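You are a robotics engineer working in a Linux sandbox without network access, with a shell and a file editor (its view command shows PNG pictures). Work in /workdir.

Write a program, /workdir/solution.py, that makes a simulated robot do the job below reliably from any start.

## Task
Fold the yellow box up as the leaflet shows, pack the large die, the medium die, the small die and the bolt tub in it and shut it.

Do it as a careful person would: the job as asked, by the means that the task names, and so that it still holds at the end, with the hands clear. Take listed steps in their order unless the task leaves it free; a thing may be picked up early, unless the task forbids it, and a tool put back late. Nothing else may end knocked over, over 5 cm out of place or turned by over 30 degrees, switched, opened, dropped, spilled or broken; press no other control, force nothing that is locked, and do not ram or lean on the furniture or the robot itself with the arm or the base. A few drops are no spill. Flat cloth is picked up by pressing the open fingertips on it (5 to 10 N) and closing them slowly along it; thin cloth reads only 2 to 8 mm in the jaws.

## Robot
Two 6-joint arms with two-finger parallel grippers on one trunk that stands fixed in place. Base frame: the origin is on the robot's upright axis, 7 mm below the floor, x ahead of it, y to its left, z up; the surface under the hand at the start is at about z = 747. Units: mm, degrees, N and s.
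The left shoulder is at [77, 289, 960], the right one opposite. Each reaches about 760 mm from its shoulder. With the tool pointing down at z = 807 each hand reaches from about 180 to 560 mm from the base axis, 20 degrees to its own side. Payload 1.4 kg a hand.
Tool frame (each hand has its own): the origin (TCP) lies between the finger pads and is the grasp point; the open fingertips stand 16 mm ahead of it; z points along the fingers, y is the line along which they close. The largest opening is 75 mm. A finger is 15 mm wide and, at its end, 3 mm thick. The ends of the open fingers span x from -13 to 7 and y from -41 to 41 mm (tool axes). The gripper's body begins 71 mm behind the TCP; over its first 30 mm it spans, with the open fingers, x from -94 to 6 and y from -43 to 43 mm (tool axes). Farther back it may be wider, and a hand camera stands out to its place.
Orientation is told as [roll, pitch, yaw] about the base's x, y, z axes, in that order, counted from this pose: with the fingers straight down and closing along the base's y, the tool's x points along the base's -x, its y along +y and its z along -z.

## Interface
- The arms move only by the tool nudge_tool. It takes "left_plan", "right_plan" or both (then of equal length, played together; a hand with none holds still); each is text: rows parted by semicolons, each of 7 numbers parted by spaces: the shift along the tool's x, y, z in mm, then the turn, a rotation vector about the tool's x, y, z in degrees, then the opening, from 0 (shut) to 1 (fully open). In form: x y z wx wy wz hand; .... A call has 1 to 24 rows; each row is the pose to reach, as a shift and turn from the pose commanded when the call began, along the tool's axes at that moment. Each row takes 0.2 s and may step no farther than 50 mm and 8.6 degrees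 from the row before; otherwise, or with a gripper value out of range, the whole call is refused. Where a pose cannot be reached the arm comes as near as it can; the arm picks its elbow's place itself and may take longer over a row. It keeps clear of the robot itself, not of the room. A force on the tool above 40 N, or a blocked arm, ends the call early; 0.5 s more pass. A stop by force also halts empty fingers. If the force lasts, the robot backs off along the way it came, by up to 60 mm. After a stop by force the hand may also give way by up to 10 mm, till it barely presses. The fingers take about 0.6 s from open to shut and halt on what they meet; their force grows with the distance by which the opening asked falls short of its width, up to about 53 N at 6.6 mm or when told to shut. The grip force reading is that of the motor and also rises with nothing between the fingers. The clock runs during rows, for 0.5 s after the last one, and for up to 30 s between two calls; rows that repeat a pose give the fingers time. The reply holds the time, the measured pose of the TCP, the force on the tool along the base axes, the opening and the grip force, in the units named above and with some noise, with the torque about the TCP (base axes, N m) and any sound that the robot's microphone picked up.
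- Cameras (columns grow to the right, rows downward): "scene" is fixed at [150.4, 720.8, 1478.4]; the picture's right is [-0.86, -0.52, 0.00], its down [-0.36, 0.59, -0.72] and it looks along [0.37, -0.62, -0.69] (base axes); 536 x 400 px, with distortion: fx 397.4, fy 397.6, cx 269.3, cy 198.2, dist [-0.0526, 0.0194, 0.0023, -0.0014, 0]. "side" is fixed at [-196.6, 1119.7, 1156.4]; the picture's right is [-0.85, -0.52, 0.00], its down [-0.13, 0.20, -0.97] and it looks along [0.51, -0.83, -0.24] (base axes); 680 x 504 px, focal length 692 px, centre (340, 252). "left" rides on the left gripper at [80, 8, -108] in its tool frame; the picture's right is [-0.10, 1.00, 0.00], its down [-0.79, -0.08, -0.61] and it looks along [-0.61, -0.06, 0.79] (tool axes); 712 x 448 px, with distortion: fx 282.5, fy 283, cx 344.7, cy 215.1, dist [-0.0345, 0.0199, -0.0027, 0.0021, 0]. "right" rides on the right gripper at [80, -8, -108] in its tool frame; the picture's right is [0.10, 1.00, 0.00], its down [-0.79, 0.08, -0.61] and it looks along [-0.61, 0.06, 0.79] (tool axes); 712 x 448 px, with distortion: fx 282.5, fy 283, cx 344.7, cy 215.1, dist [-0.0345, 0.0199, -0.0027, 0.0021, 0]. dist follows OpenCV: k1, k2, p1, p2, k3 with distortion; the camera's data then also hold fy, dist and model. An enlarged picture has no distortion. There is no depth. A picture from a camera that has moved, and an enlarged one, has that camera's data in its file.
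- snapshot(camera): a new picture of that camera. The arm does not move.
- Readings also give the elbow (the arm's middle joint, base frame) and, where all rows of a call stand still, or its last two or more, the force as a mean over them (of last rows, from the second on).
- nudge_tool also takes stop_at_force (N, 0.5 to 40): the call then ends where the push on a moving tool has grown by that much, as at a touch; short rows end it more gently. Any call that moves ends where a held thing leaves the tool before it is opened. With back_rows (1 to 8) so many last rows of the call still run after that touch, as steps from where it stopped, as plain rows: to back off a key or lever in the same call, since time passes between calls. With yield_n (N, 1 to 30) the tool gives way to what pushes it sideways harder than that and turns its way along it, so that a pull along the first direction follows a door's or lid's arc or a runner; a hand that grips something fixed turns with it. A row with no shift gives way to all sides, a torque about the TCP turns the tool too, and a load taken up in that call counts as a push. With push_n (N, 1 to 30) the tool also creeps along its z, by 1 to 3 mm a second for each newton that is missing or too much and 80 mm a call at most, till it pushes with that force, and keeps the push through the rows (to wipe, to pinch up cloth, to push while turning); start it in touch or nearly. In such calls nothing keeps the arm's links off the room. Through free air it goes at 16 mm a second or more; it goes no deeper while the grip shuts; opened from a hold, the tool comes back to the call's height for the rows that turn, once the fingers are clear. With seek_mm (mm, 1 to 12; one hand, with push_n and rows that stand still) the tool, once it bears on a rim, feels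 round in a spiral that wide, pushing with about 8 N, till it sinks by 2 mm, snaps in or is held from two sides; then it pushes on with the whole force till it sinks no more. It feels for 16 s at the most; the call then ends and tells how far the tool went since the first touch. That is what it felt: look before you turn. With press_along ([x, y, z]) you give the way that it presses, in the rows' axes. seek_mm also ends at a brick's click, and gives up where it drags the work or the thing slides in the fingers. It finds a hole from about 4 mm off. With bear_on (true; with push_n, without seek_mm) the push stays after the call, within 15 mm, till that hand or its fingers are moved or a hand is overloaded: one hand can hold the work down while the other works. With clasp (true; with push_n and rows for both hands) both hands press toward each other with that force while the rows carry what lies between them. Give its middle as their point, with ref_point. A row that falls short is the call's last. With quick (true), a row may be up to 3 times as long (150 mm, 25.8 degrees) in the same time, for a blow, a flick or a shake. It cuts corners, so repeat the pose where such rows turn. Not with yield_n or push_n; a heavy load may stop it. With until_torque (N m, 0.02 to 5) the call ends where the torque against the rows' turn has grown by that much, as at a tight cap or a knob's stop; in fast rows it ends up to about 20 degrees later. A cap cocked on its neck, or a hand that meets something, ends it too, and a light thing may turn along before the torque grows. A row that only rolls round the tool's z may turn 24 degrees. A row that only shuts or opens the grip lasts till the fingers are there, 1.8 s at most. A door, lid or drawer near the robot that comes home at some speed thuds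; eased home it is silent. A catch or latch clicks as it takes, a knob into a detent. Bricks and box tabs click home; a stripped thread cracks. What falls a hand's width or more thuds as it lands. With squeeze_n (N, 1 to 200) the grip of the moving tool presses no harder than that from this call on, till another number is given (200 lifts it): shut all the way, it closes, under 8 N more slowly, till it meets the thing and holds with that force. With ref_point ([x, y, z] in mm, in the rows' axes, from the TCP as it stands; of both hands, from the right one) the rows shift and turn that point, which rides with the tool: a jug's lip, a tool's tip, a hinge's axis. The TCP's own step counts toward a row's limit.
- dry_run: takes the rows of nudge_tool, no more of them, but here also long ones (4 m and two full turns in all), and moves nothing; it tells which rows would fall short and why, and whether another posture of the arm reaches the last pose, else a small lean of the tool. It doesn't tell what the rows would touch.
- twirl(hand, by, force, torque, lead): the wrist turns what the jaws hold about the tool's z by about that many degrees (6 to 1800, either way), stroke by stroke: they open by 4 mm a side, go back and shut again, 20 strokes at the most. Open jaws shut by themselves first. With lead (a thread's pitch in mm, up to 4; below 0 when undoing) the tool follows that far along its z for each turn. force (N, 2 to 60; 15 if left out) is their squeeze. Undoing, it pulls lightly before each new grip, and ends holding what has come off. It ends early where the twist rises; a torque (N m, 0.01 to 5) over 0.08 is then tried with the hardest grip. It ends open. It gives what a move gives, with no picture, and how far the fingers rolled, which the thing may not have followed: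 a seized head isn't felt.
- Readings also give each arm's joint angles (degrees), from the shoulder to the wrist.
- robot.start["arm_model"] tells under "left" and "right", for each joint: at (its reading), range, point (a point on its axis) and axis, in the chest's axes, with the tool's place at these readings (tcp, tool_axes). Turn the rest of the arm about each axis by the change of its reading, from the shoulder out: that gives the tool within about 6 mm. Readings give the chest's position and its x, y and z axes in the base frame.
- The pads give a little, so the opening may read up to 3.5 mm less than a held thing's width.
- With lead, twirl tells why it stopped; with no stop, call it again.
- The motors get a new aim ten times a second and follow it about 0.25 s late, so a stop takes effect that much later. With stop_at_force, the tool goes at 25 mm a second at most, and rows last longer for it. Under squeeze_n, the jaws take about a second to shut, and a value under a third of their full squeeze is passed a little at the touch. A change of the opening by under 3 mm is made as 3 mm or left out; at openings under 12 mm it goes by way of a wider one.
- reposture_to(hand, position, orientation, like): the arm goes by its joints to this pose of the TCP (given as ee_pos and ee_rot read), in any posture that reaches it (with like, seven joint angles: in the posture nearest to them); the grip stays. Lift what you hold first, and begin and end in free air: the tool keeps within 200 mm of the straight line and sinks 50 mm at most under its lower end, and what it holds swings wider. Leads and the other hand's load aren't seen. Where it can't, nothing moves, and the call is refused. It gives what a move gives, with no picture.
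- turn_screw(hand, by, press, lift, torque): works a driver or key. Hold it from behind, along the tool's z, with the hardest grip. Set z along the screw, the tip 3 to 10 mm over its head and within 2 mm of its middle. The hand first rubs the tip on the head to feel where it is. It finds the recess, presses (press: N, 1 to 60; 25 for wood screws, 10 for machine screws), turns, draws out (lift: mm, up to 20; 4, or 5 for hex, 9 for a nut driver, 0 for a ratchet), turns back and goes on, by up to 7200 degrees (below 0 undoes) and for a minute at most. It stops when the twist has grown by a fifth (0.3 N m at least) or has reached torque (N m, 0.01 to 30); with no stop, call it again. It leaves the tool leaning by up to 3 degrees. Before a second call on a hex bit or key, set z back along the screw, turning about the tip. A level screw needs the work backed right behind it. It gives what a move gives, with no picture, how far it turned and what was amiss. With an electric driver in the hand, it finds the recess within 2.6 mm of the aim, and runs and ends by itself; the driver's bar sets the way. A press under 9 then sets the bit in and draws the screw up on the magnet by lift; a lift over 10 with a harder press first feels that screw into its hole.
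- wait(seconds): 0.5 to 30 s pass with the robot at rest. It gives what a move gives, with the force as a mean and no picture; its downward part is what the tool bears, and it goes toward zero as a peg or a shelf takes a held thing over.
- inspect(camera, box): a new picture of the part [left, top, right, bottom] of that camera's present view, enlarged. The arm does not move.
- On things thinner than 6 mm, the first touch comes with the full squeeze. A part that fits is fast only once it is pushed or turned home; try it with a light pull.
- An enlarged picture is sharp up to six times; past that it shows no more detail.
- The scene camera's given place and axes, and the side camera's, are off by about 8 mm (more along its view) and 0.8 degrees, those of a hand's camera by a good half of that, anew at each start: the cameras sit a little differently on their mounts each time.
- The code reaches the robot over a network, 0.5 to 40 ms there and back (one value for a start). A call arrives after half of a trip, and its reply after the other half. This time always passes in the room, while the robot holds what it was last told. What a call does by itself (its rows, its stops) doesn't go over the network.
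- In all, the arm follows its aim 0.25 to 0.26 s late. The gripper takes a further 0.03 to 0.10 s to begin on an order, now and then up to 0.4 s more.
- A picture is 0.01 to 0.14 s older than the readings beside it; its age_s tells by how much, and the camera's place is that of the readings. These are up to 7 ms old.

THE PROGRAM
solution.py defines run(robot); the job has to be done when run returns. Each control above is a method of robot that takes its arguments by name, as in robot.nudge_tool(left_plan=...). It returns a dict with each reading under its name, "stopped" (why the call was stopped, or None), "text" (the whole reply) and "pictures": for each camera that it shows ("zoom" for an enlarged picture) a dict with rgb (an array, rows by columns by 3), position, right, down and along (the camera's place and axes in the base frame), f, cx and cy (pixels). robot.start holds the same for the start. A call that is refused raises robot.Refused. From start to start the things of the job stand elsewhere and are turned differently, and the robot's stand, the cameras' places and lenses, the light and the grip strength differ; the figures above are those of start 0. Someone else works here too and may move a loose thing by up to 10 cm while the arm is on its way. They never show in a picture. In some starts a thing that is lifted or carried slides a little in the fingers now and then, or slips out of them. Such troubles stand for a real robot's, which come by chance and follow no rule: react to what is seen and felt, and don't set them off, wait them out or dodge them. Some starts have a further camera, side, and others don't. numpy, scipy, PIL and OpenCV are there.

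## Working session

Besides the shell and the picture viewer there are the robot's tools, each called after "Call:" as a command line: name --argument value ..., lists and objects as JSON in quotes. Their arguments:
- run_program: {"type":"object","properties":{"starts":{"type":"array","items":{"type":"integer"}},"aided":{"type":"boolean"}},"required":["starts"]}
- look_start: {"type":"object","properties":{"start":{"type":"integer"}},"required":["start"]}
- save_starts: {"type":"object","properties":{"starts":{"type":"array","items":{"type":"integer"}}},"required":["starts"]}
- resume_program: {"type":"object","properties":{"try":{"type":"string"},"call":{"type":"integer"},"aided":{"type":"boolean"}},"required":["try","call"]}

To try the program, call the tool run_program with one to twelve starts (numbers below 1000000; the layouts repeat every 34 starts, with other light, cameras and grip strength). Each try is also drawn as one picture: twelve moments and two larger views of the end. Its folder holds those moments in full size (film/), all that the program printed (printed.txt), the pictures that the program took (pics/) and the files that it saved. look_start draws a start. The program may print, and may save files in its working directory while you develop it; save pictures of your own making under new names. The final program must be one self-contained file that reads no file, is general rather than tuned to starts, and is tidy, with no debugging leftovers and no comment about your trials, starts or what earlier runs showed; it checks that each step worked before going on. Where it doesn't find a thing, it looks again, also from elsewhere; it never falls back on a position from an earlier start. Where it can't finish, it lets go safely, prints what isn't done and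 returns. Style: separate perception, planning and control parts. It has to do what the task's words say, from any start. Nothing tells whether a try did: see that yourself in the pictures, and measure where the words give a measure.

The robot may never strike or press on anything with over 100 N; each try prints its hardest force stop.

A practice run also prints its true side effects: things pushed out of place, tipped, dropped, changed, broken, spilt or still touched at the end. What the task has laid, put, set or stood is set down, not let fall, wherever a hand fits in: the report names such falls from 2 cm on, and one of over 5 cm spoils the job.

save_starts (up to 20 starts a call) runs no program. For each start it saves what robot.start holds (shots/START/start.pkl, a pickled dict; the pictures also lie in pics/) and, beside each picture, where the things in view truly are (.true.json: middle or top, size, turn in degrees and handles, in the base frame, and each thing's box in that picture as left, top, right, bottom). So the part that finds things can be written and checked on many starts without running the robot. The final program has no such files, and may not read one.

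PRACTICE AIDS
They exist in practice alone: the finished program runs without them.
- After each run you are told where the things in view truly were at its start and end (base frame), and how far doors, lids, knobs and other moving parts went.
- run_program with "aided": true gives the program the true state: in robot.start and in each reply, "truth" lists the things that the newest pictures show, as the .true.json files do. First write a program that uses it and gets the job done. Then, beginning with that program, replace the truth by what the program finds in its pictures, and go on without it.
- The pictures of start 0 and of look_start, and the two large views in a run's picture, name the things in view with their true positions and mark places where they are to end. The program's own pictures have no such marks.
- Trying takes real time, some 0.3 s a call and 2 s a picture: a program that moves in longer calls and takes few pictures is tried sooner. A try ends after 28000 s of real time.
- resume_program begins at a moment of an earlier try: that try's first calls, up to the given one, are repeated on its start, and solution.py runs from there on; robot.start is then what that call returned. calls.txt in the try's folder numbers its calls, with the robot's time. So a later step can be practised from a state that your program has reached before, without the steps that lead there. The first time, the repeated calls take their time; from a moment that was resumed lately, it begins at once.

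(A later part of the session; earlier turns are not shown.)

View /workdir/runs/158_start640/film.png

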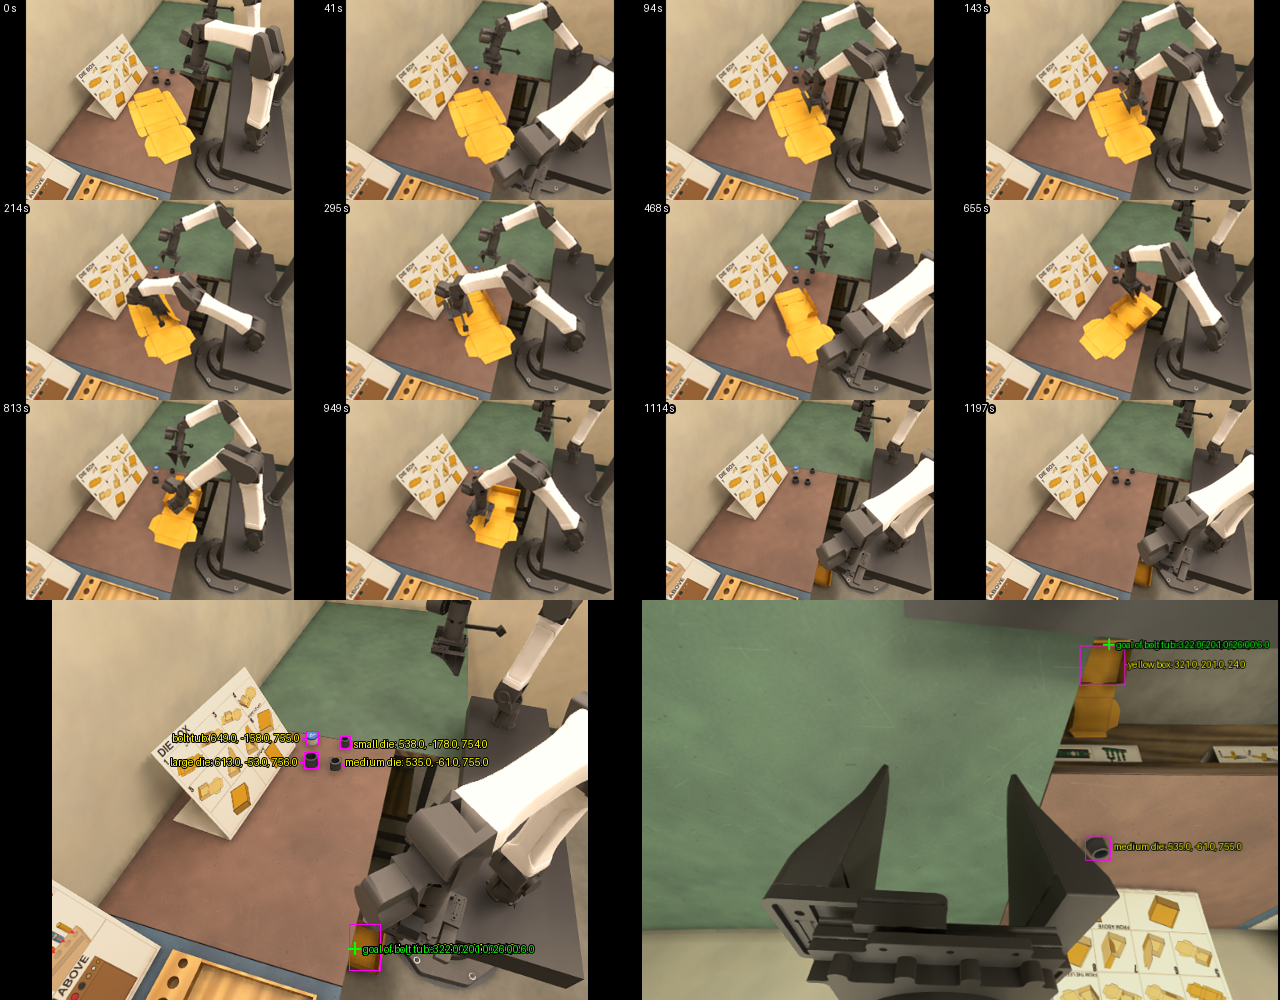

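View /workdir/runs/158_start642/film.png

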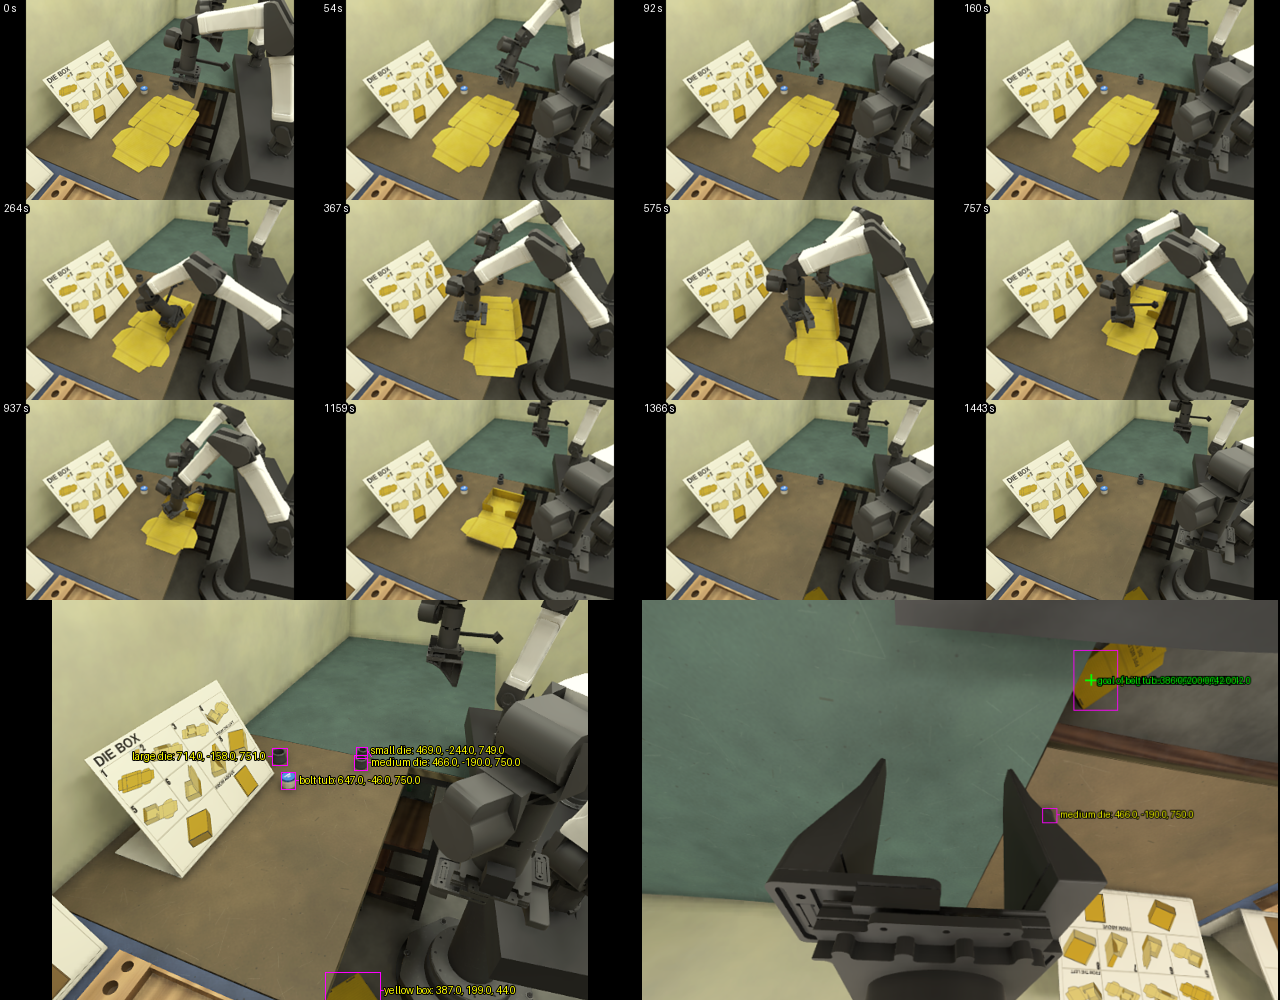

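```bash
cd /workdir; cat src/table.py; cat src/ways.py
```

```text
LEAFLET_HEIGHT, CLUTTER_HEIGHT = 300.0, 45.0
NEAR_EDGE_RANGE, RIGHT_EDGE_RANGE = 260.0, 880.0


def tint(colours):
    """Two hue measures and the brightness of colours, each in units of what a table top varies by."""
    logs = np.log(colours + 6)
    return np.stack([logs[..., 0] - logs[..., 1], logs[..., 1] - logs[..., 2], logs.mean(-1)], -1) / [0.035, 0.045, 0.25]


def table_tint(view, box):
    """The commonest tint round the box, or None if the view shows too little of that."""
    cells = np.dstack([Room.CELLS, np.full(Room.CELLS.shape[:2], box.pose[2, 3])])[::2, ::2].reshape(-1, 3)
    away = cKDTree(box.points()[::3, :2]).query(cells[:, :2], distance_upper_bound=130)[0]
    colours = sample(view.smooth, view.project(cells[(away > 15) & (away < 120) & view.sees(cells)]))
    tints = tint(colours[(yellowness(colours) < card_threshold(view)) & (colours[:, 0] > 1.12 * colours[:, 2]) & (colours[:, 2] < 165)])
    return commonest(tints, 2) if len(tints) >= 30 else None


def disc(radius):
    size = 2 * int(radius / Room.CELL) + 1
    return cv2.getStructuringElement(cv2.MORPH_ELLIPSE, (size, size))


def morphed(mask, operation, radius):
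    return cv2.morphologyEx(mask.astype(np.uint8), operation, disc(radius)) > 0


def hull_of(mask):
    hull = np.zeros(mask.shape, np.uint8)
    if mask.any():
        cv2.fillConvexPoly(hull, cv2.convexHull(np.argwhere(mask)[:, ::-1].astype(np.int32)), 1)
    return hull > 0


def table_edge(evidence, middle, heading, farthest):
    """Where the evidence for table drops most on the way from the blank's middle: by how much, and the cells on this side of it."""
    count = int(farthest / Room.CELL) + 4
    bins = np.clip((Room.CELLS - middle) @ [cosd(heading), sind(heading)] / Room.CELL, 0, count).astype(int)
    drops = np.convolve(np.bincount(bins.ravel(), evidence.ravel(), count + 1)[1:-1], [-1, -2, -3, -4, 4, 3, 2, 1], "valid")
    return drops.max(), bins < drops.argmax() + 5


def within_corner(evidence, middle):
    """The cells inside the table's near edge and its right edge, which meet squarely."""
    corners = ([table_edge(evidence, middle, 180 + turn, NEAR_EDGE_RANGE), table_edge(evidence, middle, turn - 90, RIGHT_EDGE_RANGE)]
               for turn in range(-30, 60))
    near, right = max(corners, key=lambda edges: edges[0][0] + edges[1][0])
    return near[1] & right[1]


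def map_room(views, box):
    """Maps the table round the flat blank. What shows pale is a leaflet, and past the table's sides clutter may stand."""
    level = box.pose[2, 3]
    cells = np.dstack([Room.CELLS, np.full(Room.CELLS.shape[:2], level)])
    blank = cKDTree(box.points()[:, :2]).query(Room.CELLS, distance_upper_bound=30)[0]
    bare, pale, other = (np.zeros(blank.shape, int) for _ in range(3))
    for view in views:
        usual = table_tint(view, box)
        if usual is None:
            continue
        colours, seen = sample(view.smooth, view.project(cells)), view.sees(cells)
        unlike = cv2.blur(tint(colours) - usual, (2, 2))
        like = morphed(seen & (np.linalg.norm(unlike, axis=-1) < 2.8), cv2.MORPH_OPEN, 7)
        bare += like
        pale += morphed(seen & (unlike[..., 2] > 1.8) & (colours.min(-1) > 0.68 * colours.max(-1)), cv2.MORPH_OPEN, 7)
        other += seen & ~like
    labels = cv2.connectedComponents(((bare > 0) | (blank < 12)).astype(np.uint8), connectivity=4)[1]
    votes = (2 * bare - other) / np.maximum(2 * bare + other, 1)
    bare = (bare > 0) & (labels == labels[np.unravel_index(blank.argmin(), blank.shape)]) & (3 * bare >= other)
    sheets = morphed(morphed(pale > 0, cv2.MORPH_CLOSE, 50) & ~bare & (blank > 8), cv2.MORPH_OPEN, 32)
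    evidence = np.where(bare, votes, -1.0 * (other > 0)) * (blank > 8) * ~sheets
    corner = within_corner(evidence, box.pose[:2, 3])
    table = corner & hull_of(morphed(bare, cv2.MORPH_OPEN, 13) | (np.linalg.norm(Room.CELLS - box.pose[:2, 3], axis=-1) < 60))
    fixtures = np.minimum(3 * Room.CELL * distance_transform_edt(morphed(sheets & corner, cv2.MORPH_OPEN, 32)), LEAFLET_HEIGHT)
    clutter = ~morphed(table, cv2.MORPH_DILATE, 30) & (blank > 25) & (apply(inv(box.pose), cells)[..., 1] > 250)
    return Room(level, table, np.maximum(fixtures, clutter * CLUTTER_HEIGHT))
LENGTHS = {"near_side": 48.2, "far_side": 48.2, "near_wing": 40.1, "far_wing": 40.1, "flap": 40.0}
FLOOR_HALF, WALL, TOP, INNER, LID = 71.5, 48.1, 6.8, 46.3, 133.1
PIN_FORCE = 22.0
FLAT, STEEP = 5.0, 50.0
SLANTS = (0, -10, 10, -20, 20)
EAR_GOALS = {"front": 160.0, "back": 174.0}


def ray(degrees):
    return np.array([cosd(degrees), sind(degrees)])


class Way:
    """A way for an arm to do a move: tool poses in the box frame that it has to reach, and places that it presses on."""

    def __init__(self, arm, keys=(), opening=JAWS, cost=0.0, presses=((0, 0, 0),), **details):
        self.arm, self.keys, self.opening, self.cost, self.presses = arm, np.array(keys), opening, cost, np.array(presses)
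        self.__dict__.update(details)


class Hinge:
    """The plane across a crease, with places as (outward, up) from the crease, and a hand whose jaws close in it."""

    def __init__(self, name, along, flip, slant, box=Box(np.eye(4))):
        parent, point, axis, _ = PANELS[name]
        axis = np.array([*axis, 0.0])
        axes = np.array([np.cross([0, 0, 1], axis), -axis, [0, 0, 1]]).T
        self.frame = box.panels[parent] @ pose(axes, [*point, CARD / 2] + np.abs(axis) * along)
        self.name, self.along, self.flip, self.slant = name, along, flip, slant

    def on(self, box):
        return Hinge(self.name, self.along, self.flip, self.slant, box)

    def hand(self, place, lean, outward=0.0):
        """The tool pose that leans inward so much and has the point so far outward of its fingertips' middle at a place."""
        closing = np.array([cosd(lean), 0, sind(lean)])
        y, z = self.flip * closing, rot(closing, self.slant) @ [closing[2], 0, -closing[0]]
        tips = np.array([place[0], 0, place[1] + 6 * abs(sind(self.slant))]) - outward * closing
        return self.frame @ poses_of(np.array([np.cross(y, z), y, z]).T, tips)

    def step(self, place, lean, width, finger=0, force=(0, 0), bearing=None, jaws=None, speed=None):
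        """A waypoint with the inner (-1) or outer (1) fingertip at a place; that one, or the bearing one, exerts a force."""
        at = TIP + [0, self.flip * (finger if bearing is None else bearing) * width / 2, 0]
        return Step(self.hand(place, lean, finger * width / 2), width if jaws is None else jaws,
                    self.frame[:3, :3] @ [force[0], 0, force[1]], speed, at)

    def point(self, outward):
        return apply(self.frame, (outward, 0, 0))

    def place_of(self, arm, finger=0):
        """Where a fingertip is, and the hand's lean."""
        T = inv(self.frame) @ arm.pose
        place = apply(T, TIP + [0, self.flip * finger * arm.opening / 2, 0])
        return place[[0, 2]], np.degrees(np.arctan2(self.flip * T[2, 1], self.flip * T[0, 1]))


def hinges(name, alongs, slants):
    """The hinges at these places along a crease, the first being the best, each with its cost."""
    return [(Hinge(name, along, flip, slant), abs(along - alongs[0]) / 100 + (slant / 15) ** 2)
            for along, flip, slant in product(alongs, (1, -1), slants)]


class Move:
    """The ways to do one move, and where the other hand may pin the box meanwhile, with the shapes that the box takes."""

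    def __init__(self, ways, pins=None, shapes=({},)):
        self.ways, self.pins, self.shapes = ways, pins, shapes


def pins_at(places):
    """All tool poses, with their costs, that put shut fingers on the flat card at one of these places (x, y, cost)."""
    places = np.array(places, float)
    tips = np.c_[places[:, :2], np.full(len(places), CARD)] + np.abs(ATTITUDES[::2, None, 2, :1]) * [0, 0, 6]
    return Way(None, poses_of(ATTITUDES[::2, None], tips).reshape(-1, 4, 4), 0, ((TILTS[::2, None] / 30) ** 2 + places[:, 2]).ravel())


def scraping(box, way, touched, wanted=18):
    """Cost of the hand's coming near standing panels other than those that it is to touch."""
    hand = hand_balls(way.opening, way.arm.hand)
    return shortfall(box.clearance((placed(box.pose @ way.keys, hand[:, :3]), hand[:, 3]), touched).min(), wanted, 6)


def foothold_for(name, angle):
    """How far inside its crease a fingertip stands while the other one takes a panel that stands at this angle."""
    length = LENGTHS[name]
    return min(24 if angle < FLAT else length + 5, JAWS - length * cosd(angle) - CARD / 2 - 7.5)


def bending(arms, name, steepest):
    """Ways to bend a panel that stands at up to this angle; a low one may be begun with less lean where the reach is short."""
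    ways, alongs = [], (200, 184, 216) if "wing" in name else (0, -40, 40)
    for (hinge, cost), arm, lean in product(hinges(name, alongs, SLANTS), arms, (35, 28) if steepest <= STEEP else [35]):
        keys = [((-20, 50), 0, -37), ((-20, 0), -7, -37), ((-20, 0), lean, -30), ((-foothold_for(name, steepest), 0), lean, -30)]
        ways.append(Way(arm, [hinge.hand(*key) for key in keys], JAWS, cost + 35 - lean,
                        [hinge.point(-20), hinge.point(LENGTHS[name] + 4)], hinge=hinge, lean=lean))
    return Move(ways)


def springs_back_to(angle):
    return 0.61 * angle - 8


def ear_grip(name, side, angle, heading, flip):
    """The tool pose in the box frame with the jaws round an ear from above; they may be turned farther than the ear."""
    wall = PANELS[name][0]
    across, along = np.sign(PANELS[wall][1][0]), np.sign(PANELS[name][1][1])
    x, z = np.array([0, flip * along, 0]), np.array([-across, 0, 0])
    ear, jaws = panel_poses({wall: side, name: angle})[name], panel_poses({wall: 89, name: max(angle, heading)})[name]
    return poses_of(jaws[:3, :3] @ np.array([x, np.cross(z, x), z]).T, apply(ear, (across * 114.5, along * 109, CARD / 2)),
                    TIP - [3, 0, 0])


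@cache
def ear_turning(arms, name, start, goal):
    ways = []
    for flip, lead in product((1, -1), (0, 24, 48)):
        first = ear_grip(name, 76, start, start + lead, flip)
        keys = [above(first, 45), first] + [ear_grip(name, 89, angle, 0, flip) for angle in np.arange(goal, start + lead, -24)]
        ways += [Way(arm, keys, 20, (lead / 40) ** 2, flip=flip, lead=lead, goal=goal) for arm in arms]
    return Move(ways, pins_at([(x, y, 0) for x in (-55, 0, 55) for y in (-152, 0, 160, 225)]))


def ear_plans(arms, name, start):
    """An ear is turned in one go, or in two with a new grip between them."""
    start, last = 8 * round(start / 8), EAR_GOALS[name.split("_")[1]]
    return [[ear_turning(arms, name, start, last)]] + [
        [ear_turning(arms, name, start, goal), ear_turning(arms, name, springs_back_to(goal), last)]
        for goal in (102, 126, 150) if springs_back_to(goal) > start + 12]


FRONT_PINS = pins_at([(x, y, cost) for x in (-45, 0, 45) for y, cost in ((15, 0), (42, 0.4), (100, 6))] + [(0, 58, 1.2)])


def front_raising(arm):
    keys = [((112, 50), -13, 12), ((110, 0), -13, 12), ((-6, 81), -12, 12), ((52, 25), -10), ((80, 85), -12, 12)]
    return Move([Way(arm, [hinge.hand(*key) for key in keys], 24, cost, [hinge.point(0), hinge.point(105)], hinge=hinge)
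                 for hinge, cost in hinges("front", (0, -15, 15), SLANTS)], FRONT_PINS)


def top_creasing(arm):
    keys = [((27, 92), -10, -33), ((27, 24), -10, -33), ((34, 10), 3, -6)]
    return Move([Way(arm, [hinge.hand(*key) for key in keys], 66, cost, hinge=hinge)
                 for hinge, cost in hinges("front", (0, -15, 15), SLANTS)], FRONT_PINS, [{"front": 60}])


def front_rolling(arm):
    keys = [((72, 42), -25, -19), ((86, 78), -25, -19), ((-30, 55), -15, -19), ((-9, 14), -16), ((-8, 14), 2), ((-3, 80), 0)]
    return Move([Way(arm, [hinge.hand(*key) for key in keys], 50, 2 * cost, hinge=hinge)
                 for hinge, cost in hinges("front", (0, -20, 20), SLANTS)], FRONT_PINS, [{"front": 90, "top": 70}])


def flap_grip(hinge, lean, box, back, height=22):
    """The tool pose that holds the flap by its faces, at first with this lean, with the back wall raised so far."""
    flap, jaws = (np.interp(back, (0, 30, 62), (first, 48, 37)) for first in (box.folds["flap"], 90 + lean))
    return hinge.on(box.folded({"back": back})).hand(height * ray(flap), jaws - 90)


def lid_lifting(arms):
    box, keys = Box(np.eye(4), {"flap": 52}), ((0, 60), (0, 22), (30, 22), (62, 22), (25, 70))
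    ways = [Way(arm, [flap_grip(hinge, lean, box, *key) for key in keys], 30, cost + (32 + lean) / 9, hinge=hinge, lean=lean)
            for (hinge, cost), arm, lean in product(hinges("flap", (0, -40, 40), (0, -12, 12, -24, 24)), arms, (-32, -14))]
    return Move(ways, pins_at([(x, y, 0) for x in (-45, 0, 45) for y in (-35, -10)]), [{"back": 62, "lid": 20}])


def under_lid(back, lid, along):
    """The place on the lid's outer face so far from its crease, seen from the back wall's crease."""
    return WALL * ray(back) + along * ray(back + lid) - CARD / 2 * ray(back + lid + 90)


def lid_pushing(arm):
    keys = [(215, 95), (205, 38), under_lid(16, 0, 108), under_lid(55, 15, 110), under_lid(90, 25, 105)]
    ways = [Way(arm, [hinge.hand(key, -40) for key in keys], 0, cost, hinge=hinge)
            for hinge, cost in hinges("back", (0, -35, 35), (0, -12, 12, -24, 24))]
    return Move(ways, pins_at([(x, y, 0) for x in (-45, 0, 45) for y in (-35, -22, -10)]), [{"back": 84, "lid": lid} for lid in (0, 25)])


def lid_lowering(arm):
    keys = [((175, 85), -40), ((185, 140), -40), (under_lid(70, 15, 105), -40), (under_lid(90, 66, 95), -35), (under_lid(90, 92, 100), -35)]
    return Move([Way(arm, [hinge.hand(*key) for key in keys], 0, cost, hinge=hinge)
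                 for hinge, cost in hinges("back", (0, -25, 25), (0, -12, 12, -24, 24))])


def flap_tucking(arm):
    return Move([Way(arm, [hinge.hand(place, -40) for place in ((58, 100), (-22, 72), (-14, 56))], 0, cost, hinge=hinge)
                 for hinge, cost in hinges("front", (0, -25, 25), (0, -12, 12, -24, 24))])


HAND_CORNERS = np.array([[80, 0, -120, 17], [-80, -40, -65, 18], [-80, 40, -65, 18], [-10, -50, -50, 12], [-10, 50, -50, 12],
                         [0, -38, 12, 4], [0, 38, 12, 4], [-43, 0, -175, 28]], float)


def carrying(arms, box):
    """Ways to take the box elsewhere by a standing wall."""
    ways = []
    walls = ["front"] if box.folds["front"] > 80 else []
    for name in walls + [side for side in ("near_side", "far_side") if box.folds[side] > STEEP]:
        wall = box.folds[name]
        for (hinge, cost), arm in product(hinges(name, (0, -35, 35), (0, -15, 15, -30, 30)), arms):
            keys = [hinge.hand(height * ray(wall) - [3.4 * (name == "front"), 0], max(wall - 90, -22)) for height in (24, 70)]
            ways.append(Way(arm, keys, 35, cost / 2))
            ways[-1].cost += scraping(box, ways[-1], [*carried_by(name), "near_front_ear", "far_front_ear"] if name == "front" else [name])
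    return Move(ways)


def placed(poses, points):
    """These points as each of the poses carries them."""
    return np.asarray(points) @ np.swapaxes(poses[..., :3, :3], -1, -2) + poses[..., None, :3, 3]


def rough_cost(room, arm, poses):
    """Cost of tool poses, with only the hand's corners checked for room."""
    corners = placed(poses, HAND_CORNERS[:, :3]), HAND_CORNERS[:, 3]
    return strain(arm, arm.angles(poses)) + shortfall(trunk_clearance(corners), 24, 10) + shortfall(room.clearance(corners), 16, 7)


def are_near(box_poses, T):
    return np.linalg.norm(box_poses[:, :3, 3] - T[:3, 3], axis=1) + 1.5 * np.abs(yaw_of(box_poses) - yaw_of(T)) < 32


class Estimates:
    """Quick estimates of what the ways to do a move cost with the box at each of many poses."""

    def __init__(self, room, box_poses):
        self.room, self.box_poses, self.known = room, box_poses, {}
        self.setbacks = 3 * sum(are_near(box_poses, T) for T in room.setbacks)

    def of_pose(self, arm, key):
        label = (arm.hand, key.round(2).tobytes())
        if label not in self.known:
            self.known[label] = rough_cost(self.room, arm, self.box_poses @ key)
        return self.known[label]

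    def of_way(self, way):
        overhang = np.minimum(shortfall(self.room.support(placed(self.box_poses, way.presses)), 18, 8), [60, 4][:len(way.presses)])
        return way.cost + np.max([self.of_pose(way.arm, key) for key in way.keys], 0) + overhang.sum(1) + self.setbacks

    def of_move(self, move):
        return np.array([self.of_way(way) for way in move.ways])

    def of_task(self, plans):
        return np.min([sum(self.of_move(move).min(0) + 0.3 for move in plan) for plan in plans], 0)


def best_pin(room, box, move, way, arm):
    """The way in which an arm best pins the box while the other works that way."""
    poses = move.pins.keys
    q = arm.angles(box.pose @ poses)
    cost = move.pins.cost + shortfall(room.support(apply(box.pose, tip_of(poses))), 25, 8)
    hovers = box.pose @ poses @ pose(p=(0, 0, -60))
    cost += np.maximum(rough_cost(room, arm, box.pose @ poses), rough_cost(room, arm, hovers))
    work = way.arm.angles(box.pose @ way.keys)
    kept = np.argsort(cost)[:1200]
    kept = kept[cost[kept] < cost.min() + 12]
    (centres, radii), (work_centres, work_radii) = arm_balls(arm, q[kept], 0), arm_balls(way.arm, work, way.opening)
    gaps = clearance((centres[:, ::3], radii[::3]), (work_centres[:, ::3], work_radii[::3]))
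    cost[kept] += shortfall(room.clearance((centres, radii)), 16, 7)
    for shape in move.shapes:
        cost[kept] += shortfall(box.folded(shape).clearance((centres[:, :68:2], radii[:68:2])), 19, 6)
    kept = kept[np.argsort(cost[kept] + shortfall(gaps, 85, 25))[:40]]
    cost = cost[kept] + shortfall(arm_clearance(arm, q[kept], 0, way.arm, work, way.opening), 62, 20)
    pressing = np.array([angles + arm.give(angles, np.eye(6)[2] * -PIN_FORCE) for angles in q[kept]])
    cost += shortfall(trunk_clearance(arm_balls(arm, pressing, 0, as_read=True)), 24, 8)
    return Way(arm, [poses[kept[cost.argmin()]]], 0, cost.min())


def best_way(room, box, move, arms):
    """The way in which a move is best done with the box where it lies, the other hand's pin if any, and the cost."""
    rough = Estimates(room, box.pose[None]).of_move(move)[:, 0]
    best = (None, None, np.inf)
    for k in np.argsort(rough)[:5]:
        way, pin = move.ways[k], None
        cost = rough[k] + crowding(room, way.arm, way.arm.angles(box.pose @ way.keys), way.opening).max()
        if move.pins and cost < min(best[2] - 1, 100):
            pin = best_pin(room, box, move, way, arms[way.arm is arms[0]])
            cost += pin.cost
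        if cost < best[2] and (pin or not move.pins):
            best = (way, pin, cost)
    return best


def best_start(room, box, plans, arms):
    """Of the plans for a task, the way and the pin for the first move of the cheapest, and that plan's cost."""
    estimates, best = Estimates(room, box.pose[None]), (None, None, np.inf)
    for rough, k in sorted((estimates.of_task([plan])[0], k) for k, plan in enumerate(plans)):
        if rough < min(best[2] - 1, 100):
            found = [best_way(room, box, move, arms) for move in plans[k]]
            best = min(best, (*found[0][:2], sum(cost + 0.3 for _, _, cost in found)), key=lambda option: option[2])
    return best


def berths(room, box):
    """Poses to which the box can be slid past the things on the table, and where the table bears it."""
    start = np.array([*box.pose[:3, 3], yaw_of(box.pose)])
    ends = np.array(list(product(range(310, 540, 15), range(-60, 330, 20), [start[2]], range(-40, 61, 10))))
    body = apply(inv(box.pose), box.points())[::7]
    bearing = np.array([(0, 0, 0), (0, -60, 0), (30, 170, 0), (70, body[:, 1].min(), 0), (60, body[:, 1].max(), 0)])
    gap_now, support_now = room.distance(apply(box.pose, body)).min(), room.support(apply(box.pose, bearing))
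    for share in (1, 0.75, 0.5, 0.25):
        poses = np.array([level_pose(*place) for place in start + share * (ends - start)]).reshape(-1, 4, 4)
        free = room.distance(placed(poses, body)).min(1) >= min(16, gap_now - 3 + 12 * share)
        ends = ends[free & (room.support(placed(poses, bearing)) >= np.minimum([58, 30, 20, 0, 0], support_now - 6)).all(1)]
    return np.array([level_pose(*place) for place in [start, *ends]])


def best_berth(room, box, arms, open_tasks, later_tasks, limit):
    """Where to take the box so that an open task, and as many others as can be, are in reach: pose and way, or None."""
    carry = carrying(arms, box)
    if not carry.ways:
        return None
    poses = berths(room, box)
    estimates = Estimates(room, poses)
    carries = estimates.of_move(carry)
    carries = carries + carries[:, :1]
    now = np.array([estimates.of_task(plans) for plans in open_tasks])
    total = carries.min(0) / 2 + 2 * np.minimum(now, limit + 3).sum(0) + np.linalg.norm(poses[:, :3, 3] - box.pose[:3, 3], axis=1) / 200
    total += sum(np.minimum(estimates.of_task(plans), limit + 3) for plans in later_tasks) / 2
    total[(now.min(0) > 0.7 * limit) | (carries.min(0) > 2 * limit)] = np.inf
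    for _ in range(40):
        k = total.argmin()
        if np.isinf(total[k]):
            return None
        if any(best_start(room, box.moved(poses[k]), open_tasks[j], arms)[2] < 0.8 * limit for j in np.argsort(now[:, k])[:2]):
            return carry.ways[carries[:, k].argmin()], poses[k]
        total[are_near(poses, poses[k])] = np.inf
    return None


def item_in_the_way(room, box, arms, open_tasks, limit):
    """The item nearest to the box of the fewest that have to go for an open task to come in reach, or None."""
    items = sorted((item for item in room.items if item.shifts < 2),
                   key=lambda item: (item.shifts, np.linalg.norm(box.points() - item.place, axis=1).min()))
    cleared = copy(room)
    for gone in [[item] for item in items] + [items[:count] for count in range(2, len(items) + 1)]:
        cleared.items = [item for item in room.items if item not in gone]
        if (any(best_start(cleared, box, plans, arms)[2] < limit for plans in open_tasks)
                or best_berth(cleared, box, arms, open_tasks, [], limit)):
            return gone[0]
    return None


GRIP_TILTS = np.arange(-50, 51, 10)
GRIP_ATTITUDES = np.array([[rot("z", heading) @ rot("y", tilt) @ TOOL_DOWN for heading in range(0, 360, 10)] for tilt in GRIP_TILTS])
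GRIP_POINT, GRIP_HEIGHT, GRIP_ROOM, OVER_WALL = np.array([-2.0, 0.0, 6.0]), 19.0, 26.0, 56.0
APPROACH, OUT_OF_REACH = pose(p=(0, 0, -52)), 450.0
CORNERS = np.array([(x, y, CARD) for y in (28, -22) for x in (37, -37)])


def grips_at(room, box, arm, item, place, play):
    """Tool poses, by tilt and heading, with the jaws round an item at a place and so much wider than it, and their costs."""
    poses = poses_of(GRIP_ATTITUDES, place + [0, 0, GRIP_HEIGHT], GRIP_POINT)
    q = arm.angles(poses)
    centres, radii = balls = arm_balls(arm, q, 2 * item.radius + play)
    cost = strain(arm, q) + strain(arm, arm.angles(poses @ APPROACH)) + (GRIP_TILTS[:, None] / 20) ** 2
    cost += shortfall(trunk_clearance(balls), 24, 10) + shortfall((centres[..., 2] - radii)[..., radii > 7].min(-1) - room.level, 18, 6)
    return poses, cost + shortfall(np.minimum(room.clearance(balls, item), box.clearance(balls)), 12, 5)


def doubts(box, arm, item, grips):
    """Cost of grips that come with the card between the hand's camera and the item, or are like those that have failed."""
    cameras = (grips @ APPROACH @ arm.mount)[..., :3, 3]
    screened = (card_met(np.array(list(box.panels.values())), item.place + [0, 0, 10], cameras.reshape(-1, 3)) < 0).any(1)
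    failed = sum((grips * way.keys[0])[..., :3, :3].sum((-1, -2)) > 1 + 2 * cosd(18) for way in item.failures if way.arm is arm)
    return 25 * screened.reshape(cameras.shape[:-1]) + 3.0 ** failed - 1


def best_transfer(room, box, arms, item, places):
    """The best way to take an item to one of the places; its keys are the tool poses at the item and at the place."""
    options = []
    for arm in arms:
        grips, grip_costs = grips_at(room, box, arm, item, item.place, GRIP_ROOM)
        grip_costs += doubts(box, arm, item, grips)
        for rank, place in enumerate(places):
            releases, costs = grips_at(room, box, arm, item, place, 10)
            costs += strain(arm, arm.angles(above(releases, OVER_WALL)))
            total = grip_costs.min(1) + costs.min(1) + rank
            tilt = total.argmin()
            keys = grips[tilt, grip_costs[tilt].argmin()], releases[tilt, costs[tilt].argmin()]
            options.append(Way(arm, keys, min(2 * item.radius + GRIP_ROOM, JAWS), total[tilt], place=place))
    if not options:
        raise GiveUp(f"there is no free place for the {item.name}")
    return min(options, key=lambda way: way.cost)


def free_corners(room, box, item):
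    """The places in the box that have room for an item: its corners or, failing those, the roomiest other place."""
    corners = apply(box.pose, CORNERS)
    others = apply(box.pose, square(48, 4) * [1, 0.6, 1] + [0, 2, CARD])
    corners = corners[room.distance(corners, item) > item.radius + 2]
    return corners if len(corners) else others[[room.distance(others, item).argmax()]]


def free_places(room, box, arm, item):
    """Places on the table, the handiest for an arm first, with room round them."""
    places = room.places(40)[::7]
    from_box = cKDTree(box.points()[:, :2]).query(places[:, :2])[0]
    places = places[(room.distance(places + [0, 0, 10], item) > 55) & (from_box > 75)]
    return places[np.argsort(np.linalg.norm(places - arm.chain.points[0] - [380, 0, 0], axis=1))[:24:3]]


def stowing(arm, corner):
    """Ways to stand an item in a corner of the open box."""
    box = Box(np.eye(4), {**dict.fromkeys(NAMES[1:], 90), "back": 42, "lid": 8, "flap": 55})
    ways = []
    for tilt, attitudes in zip(GRIP_TILTS[3:8:2], GRIP_ATTITUDES[3:8:2, ::3]):
        for T in poses_of(attitudes, corner + [0, 0, GRIP_HEIGHT], GRIP_POINT):
            ways.append(Way(arm, [T, above(T, OVER_WALL)], 52, (tilt / 20) ** 2))
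            ways[-1].cost += scraping(box, ways[-1], [], 12)
    return Move([way for way in ways if way.cost < 5])
```

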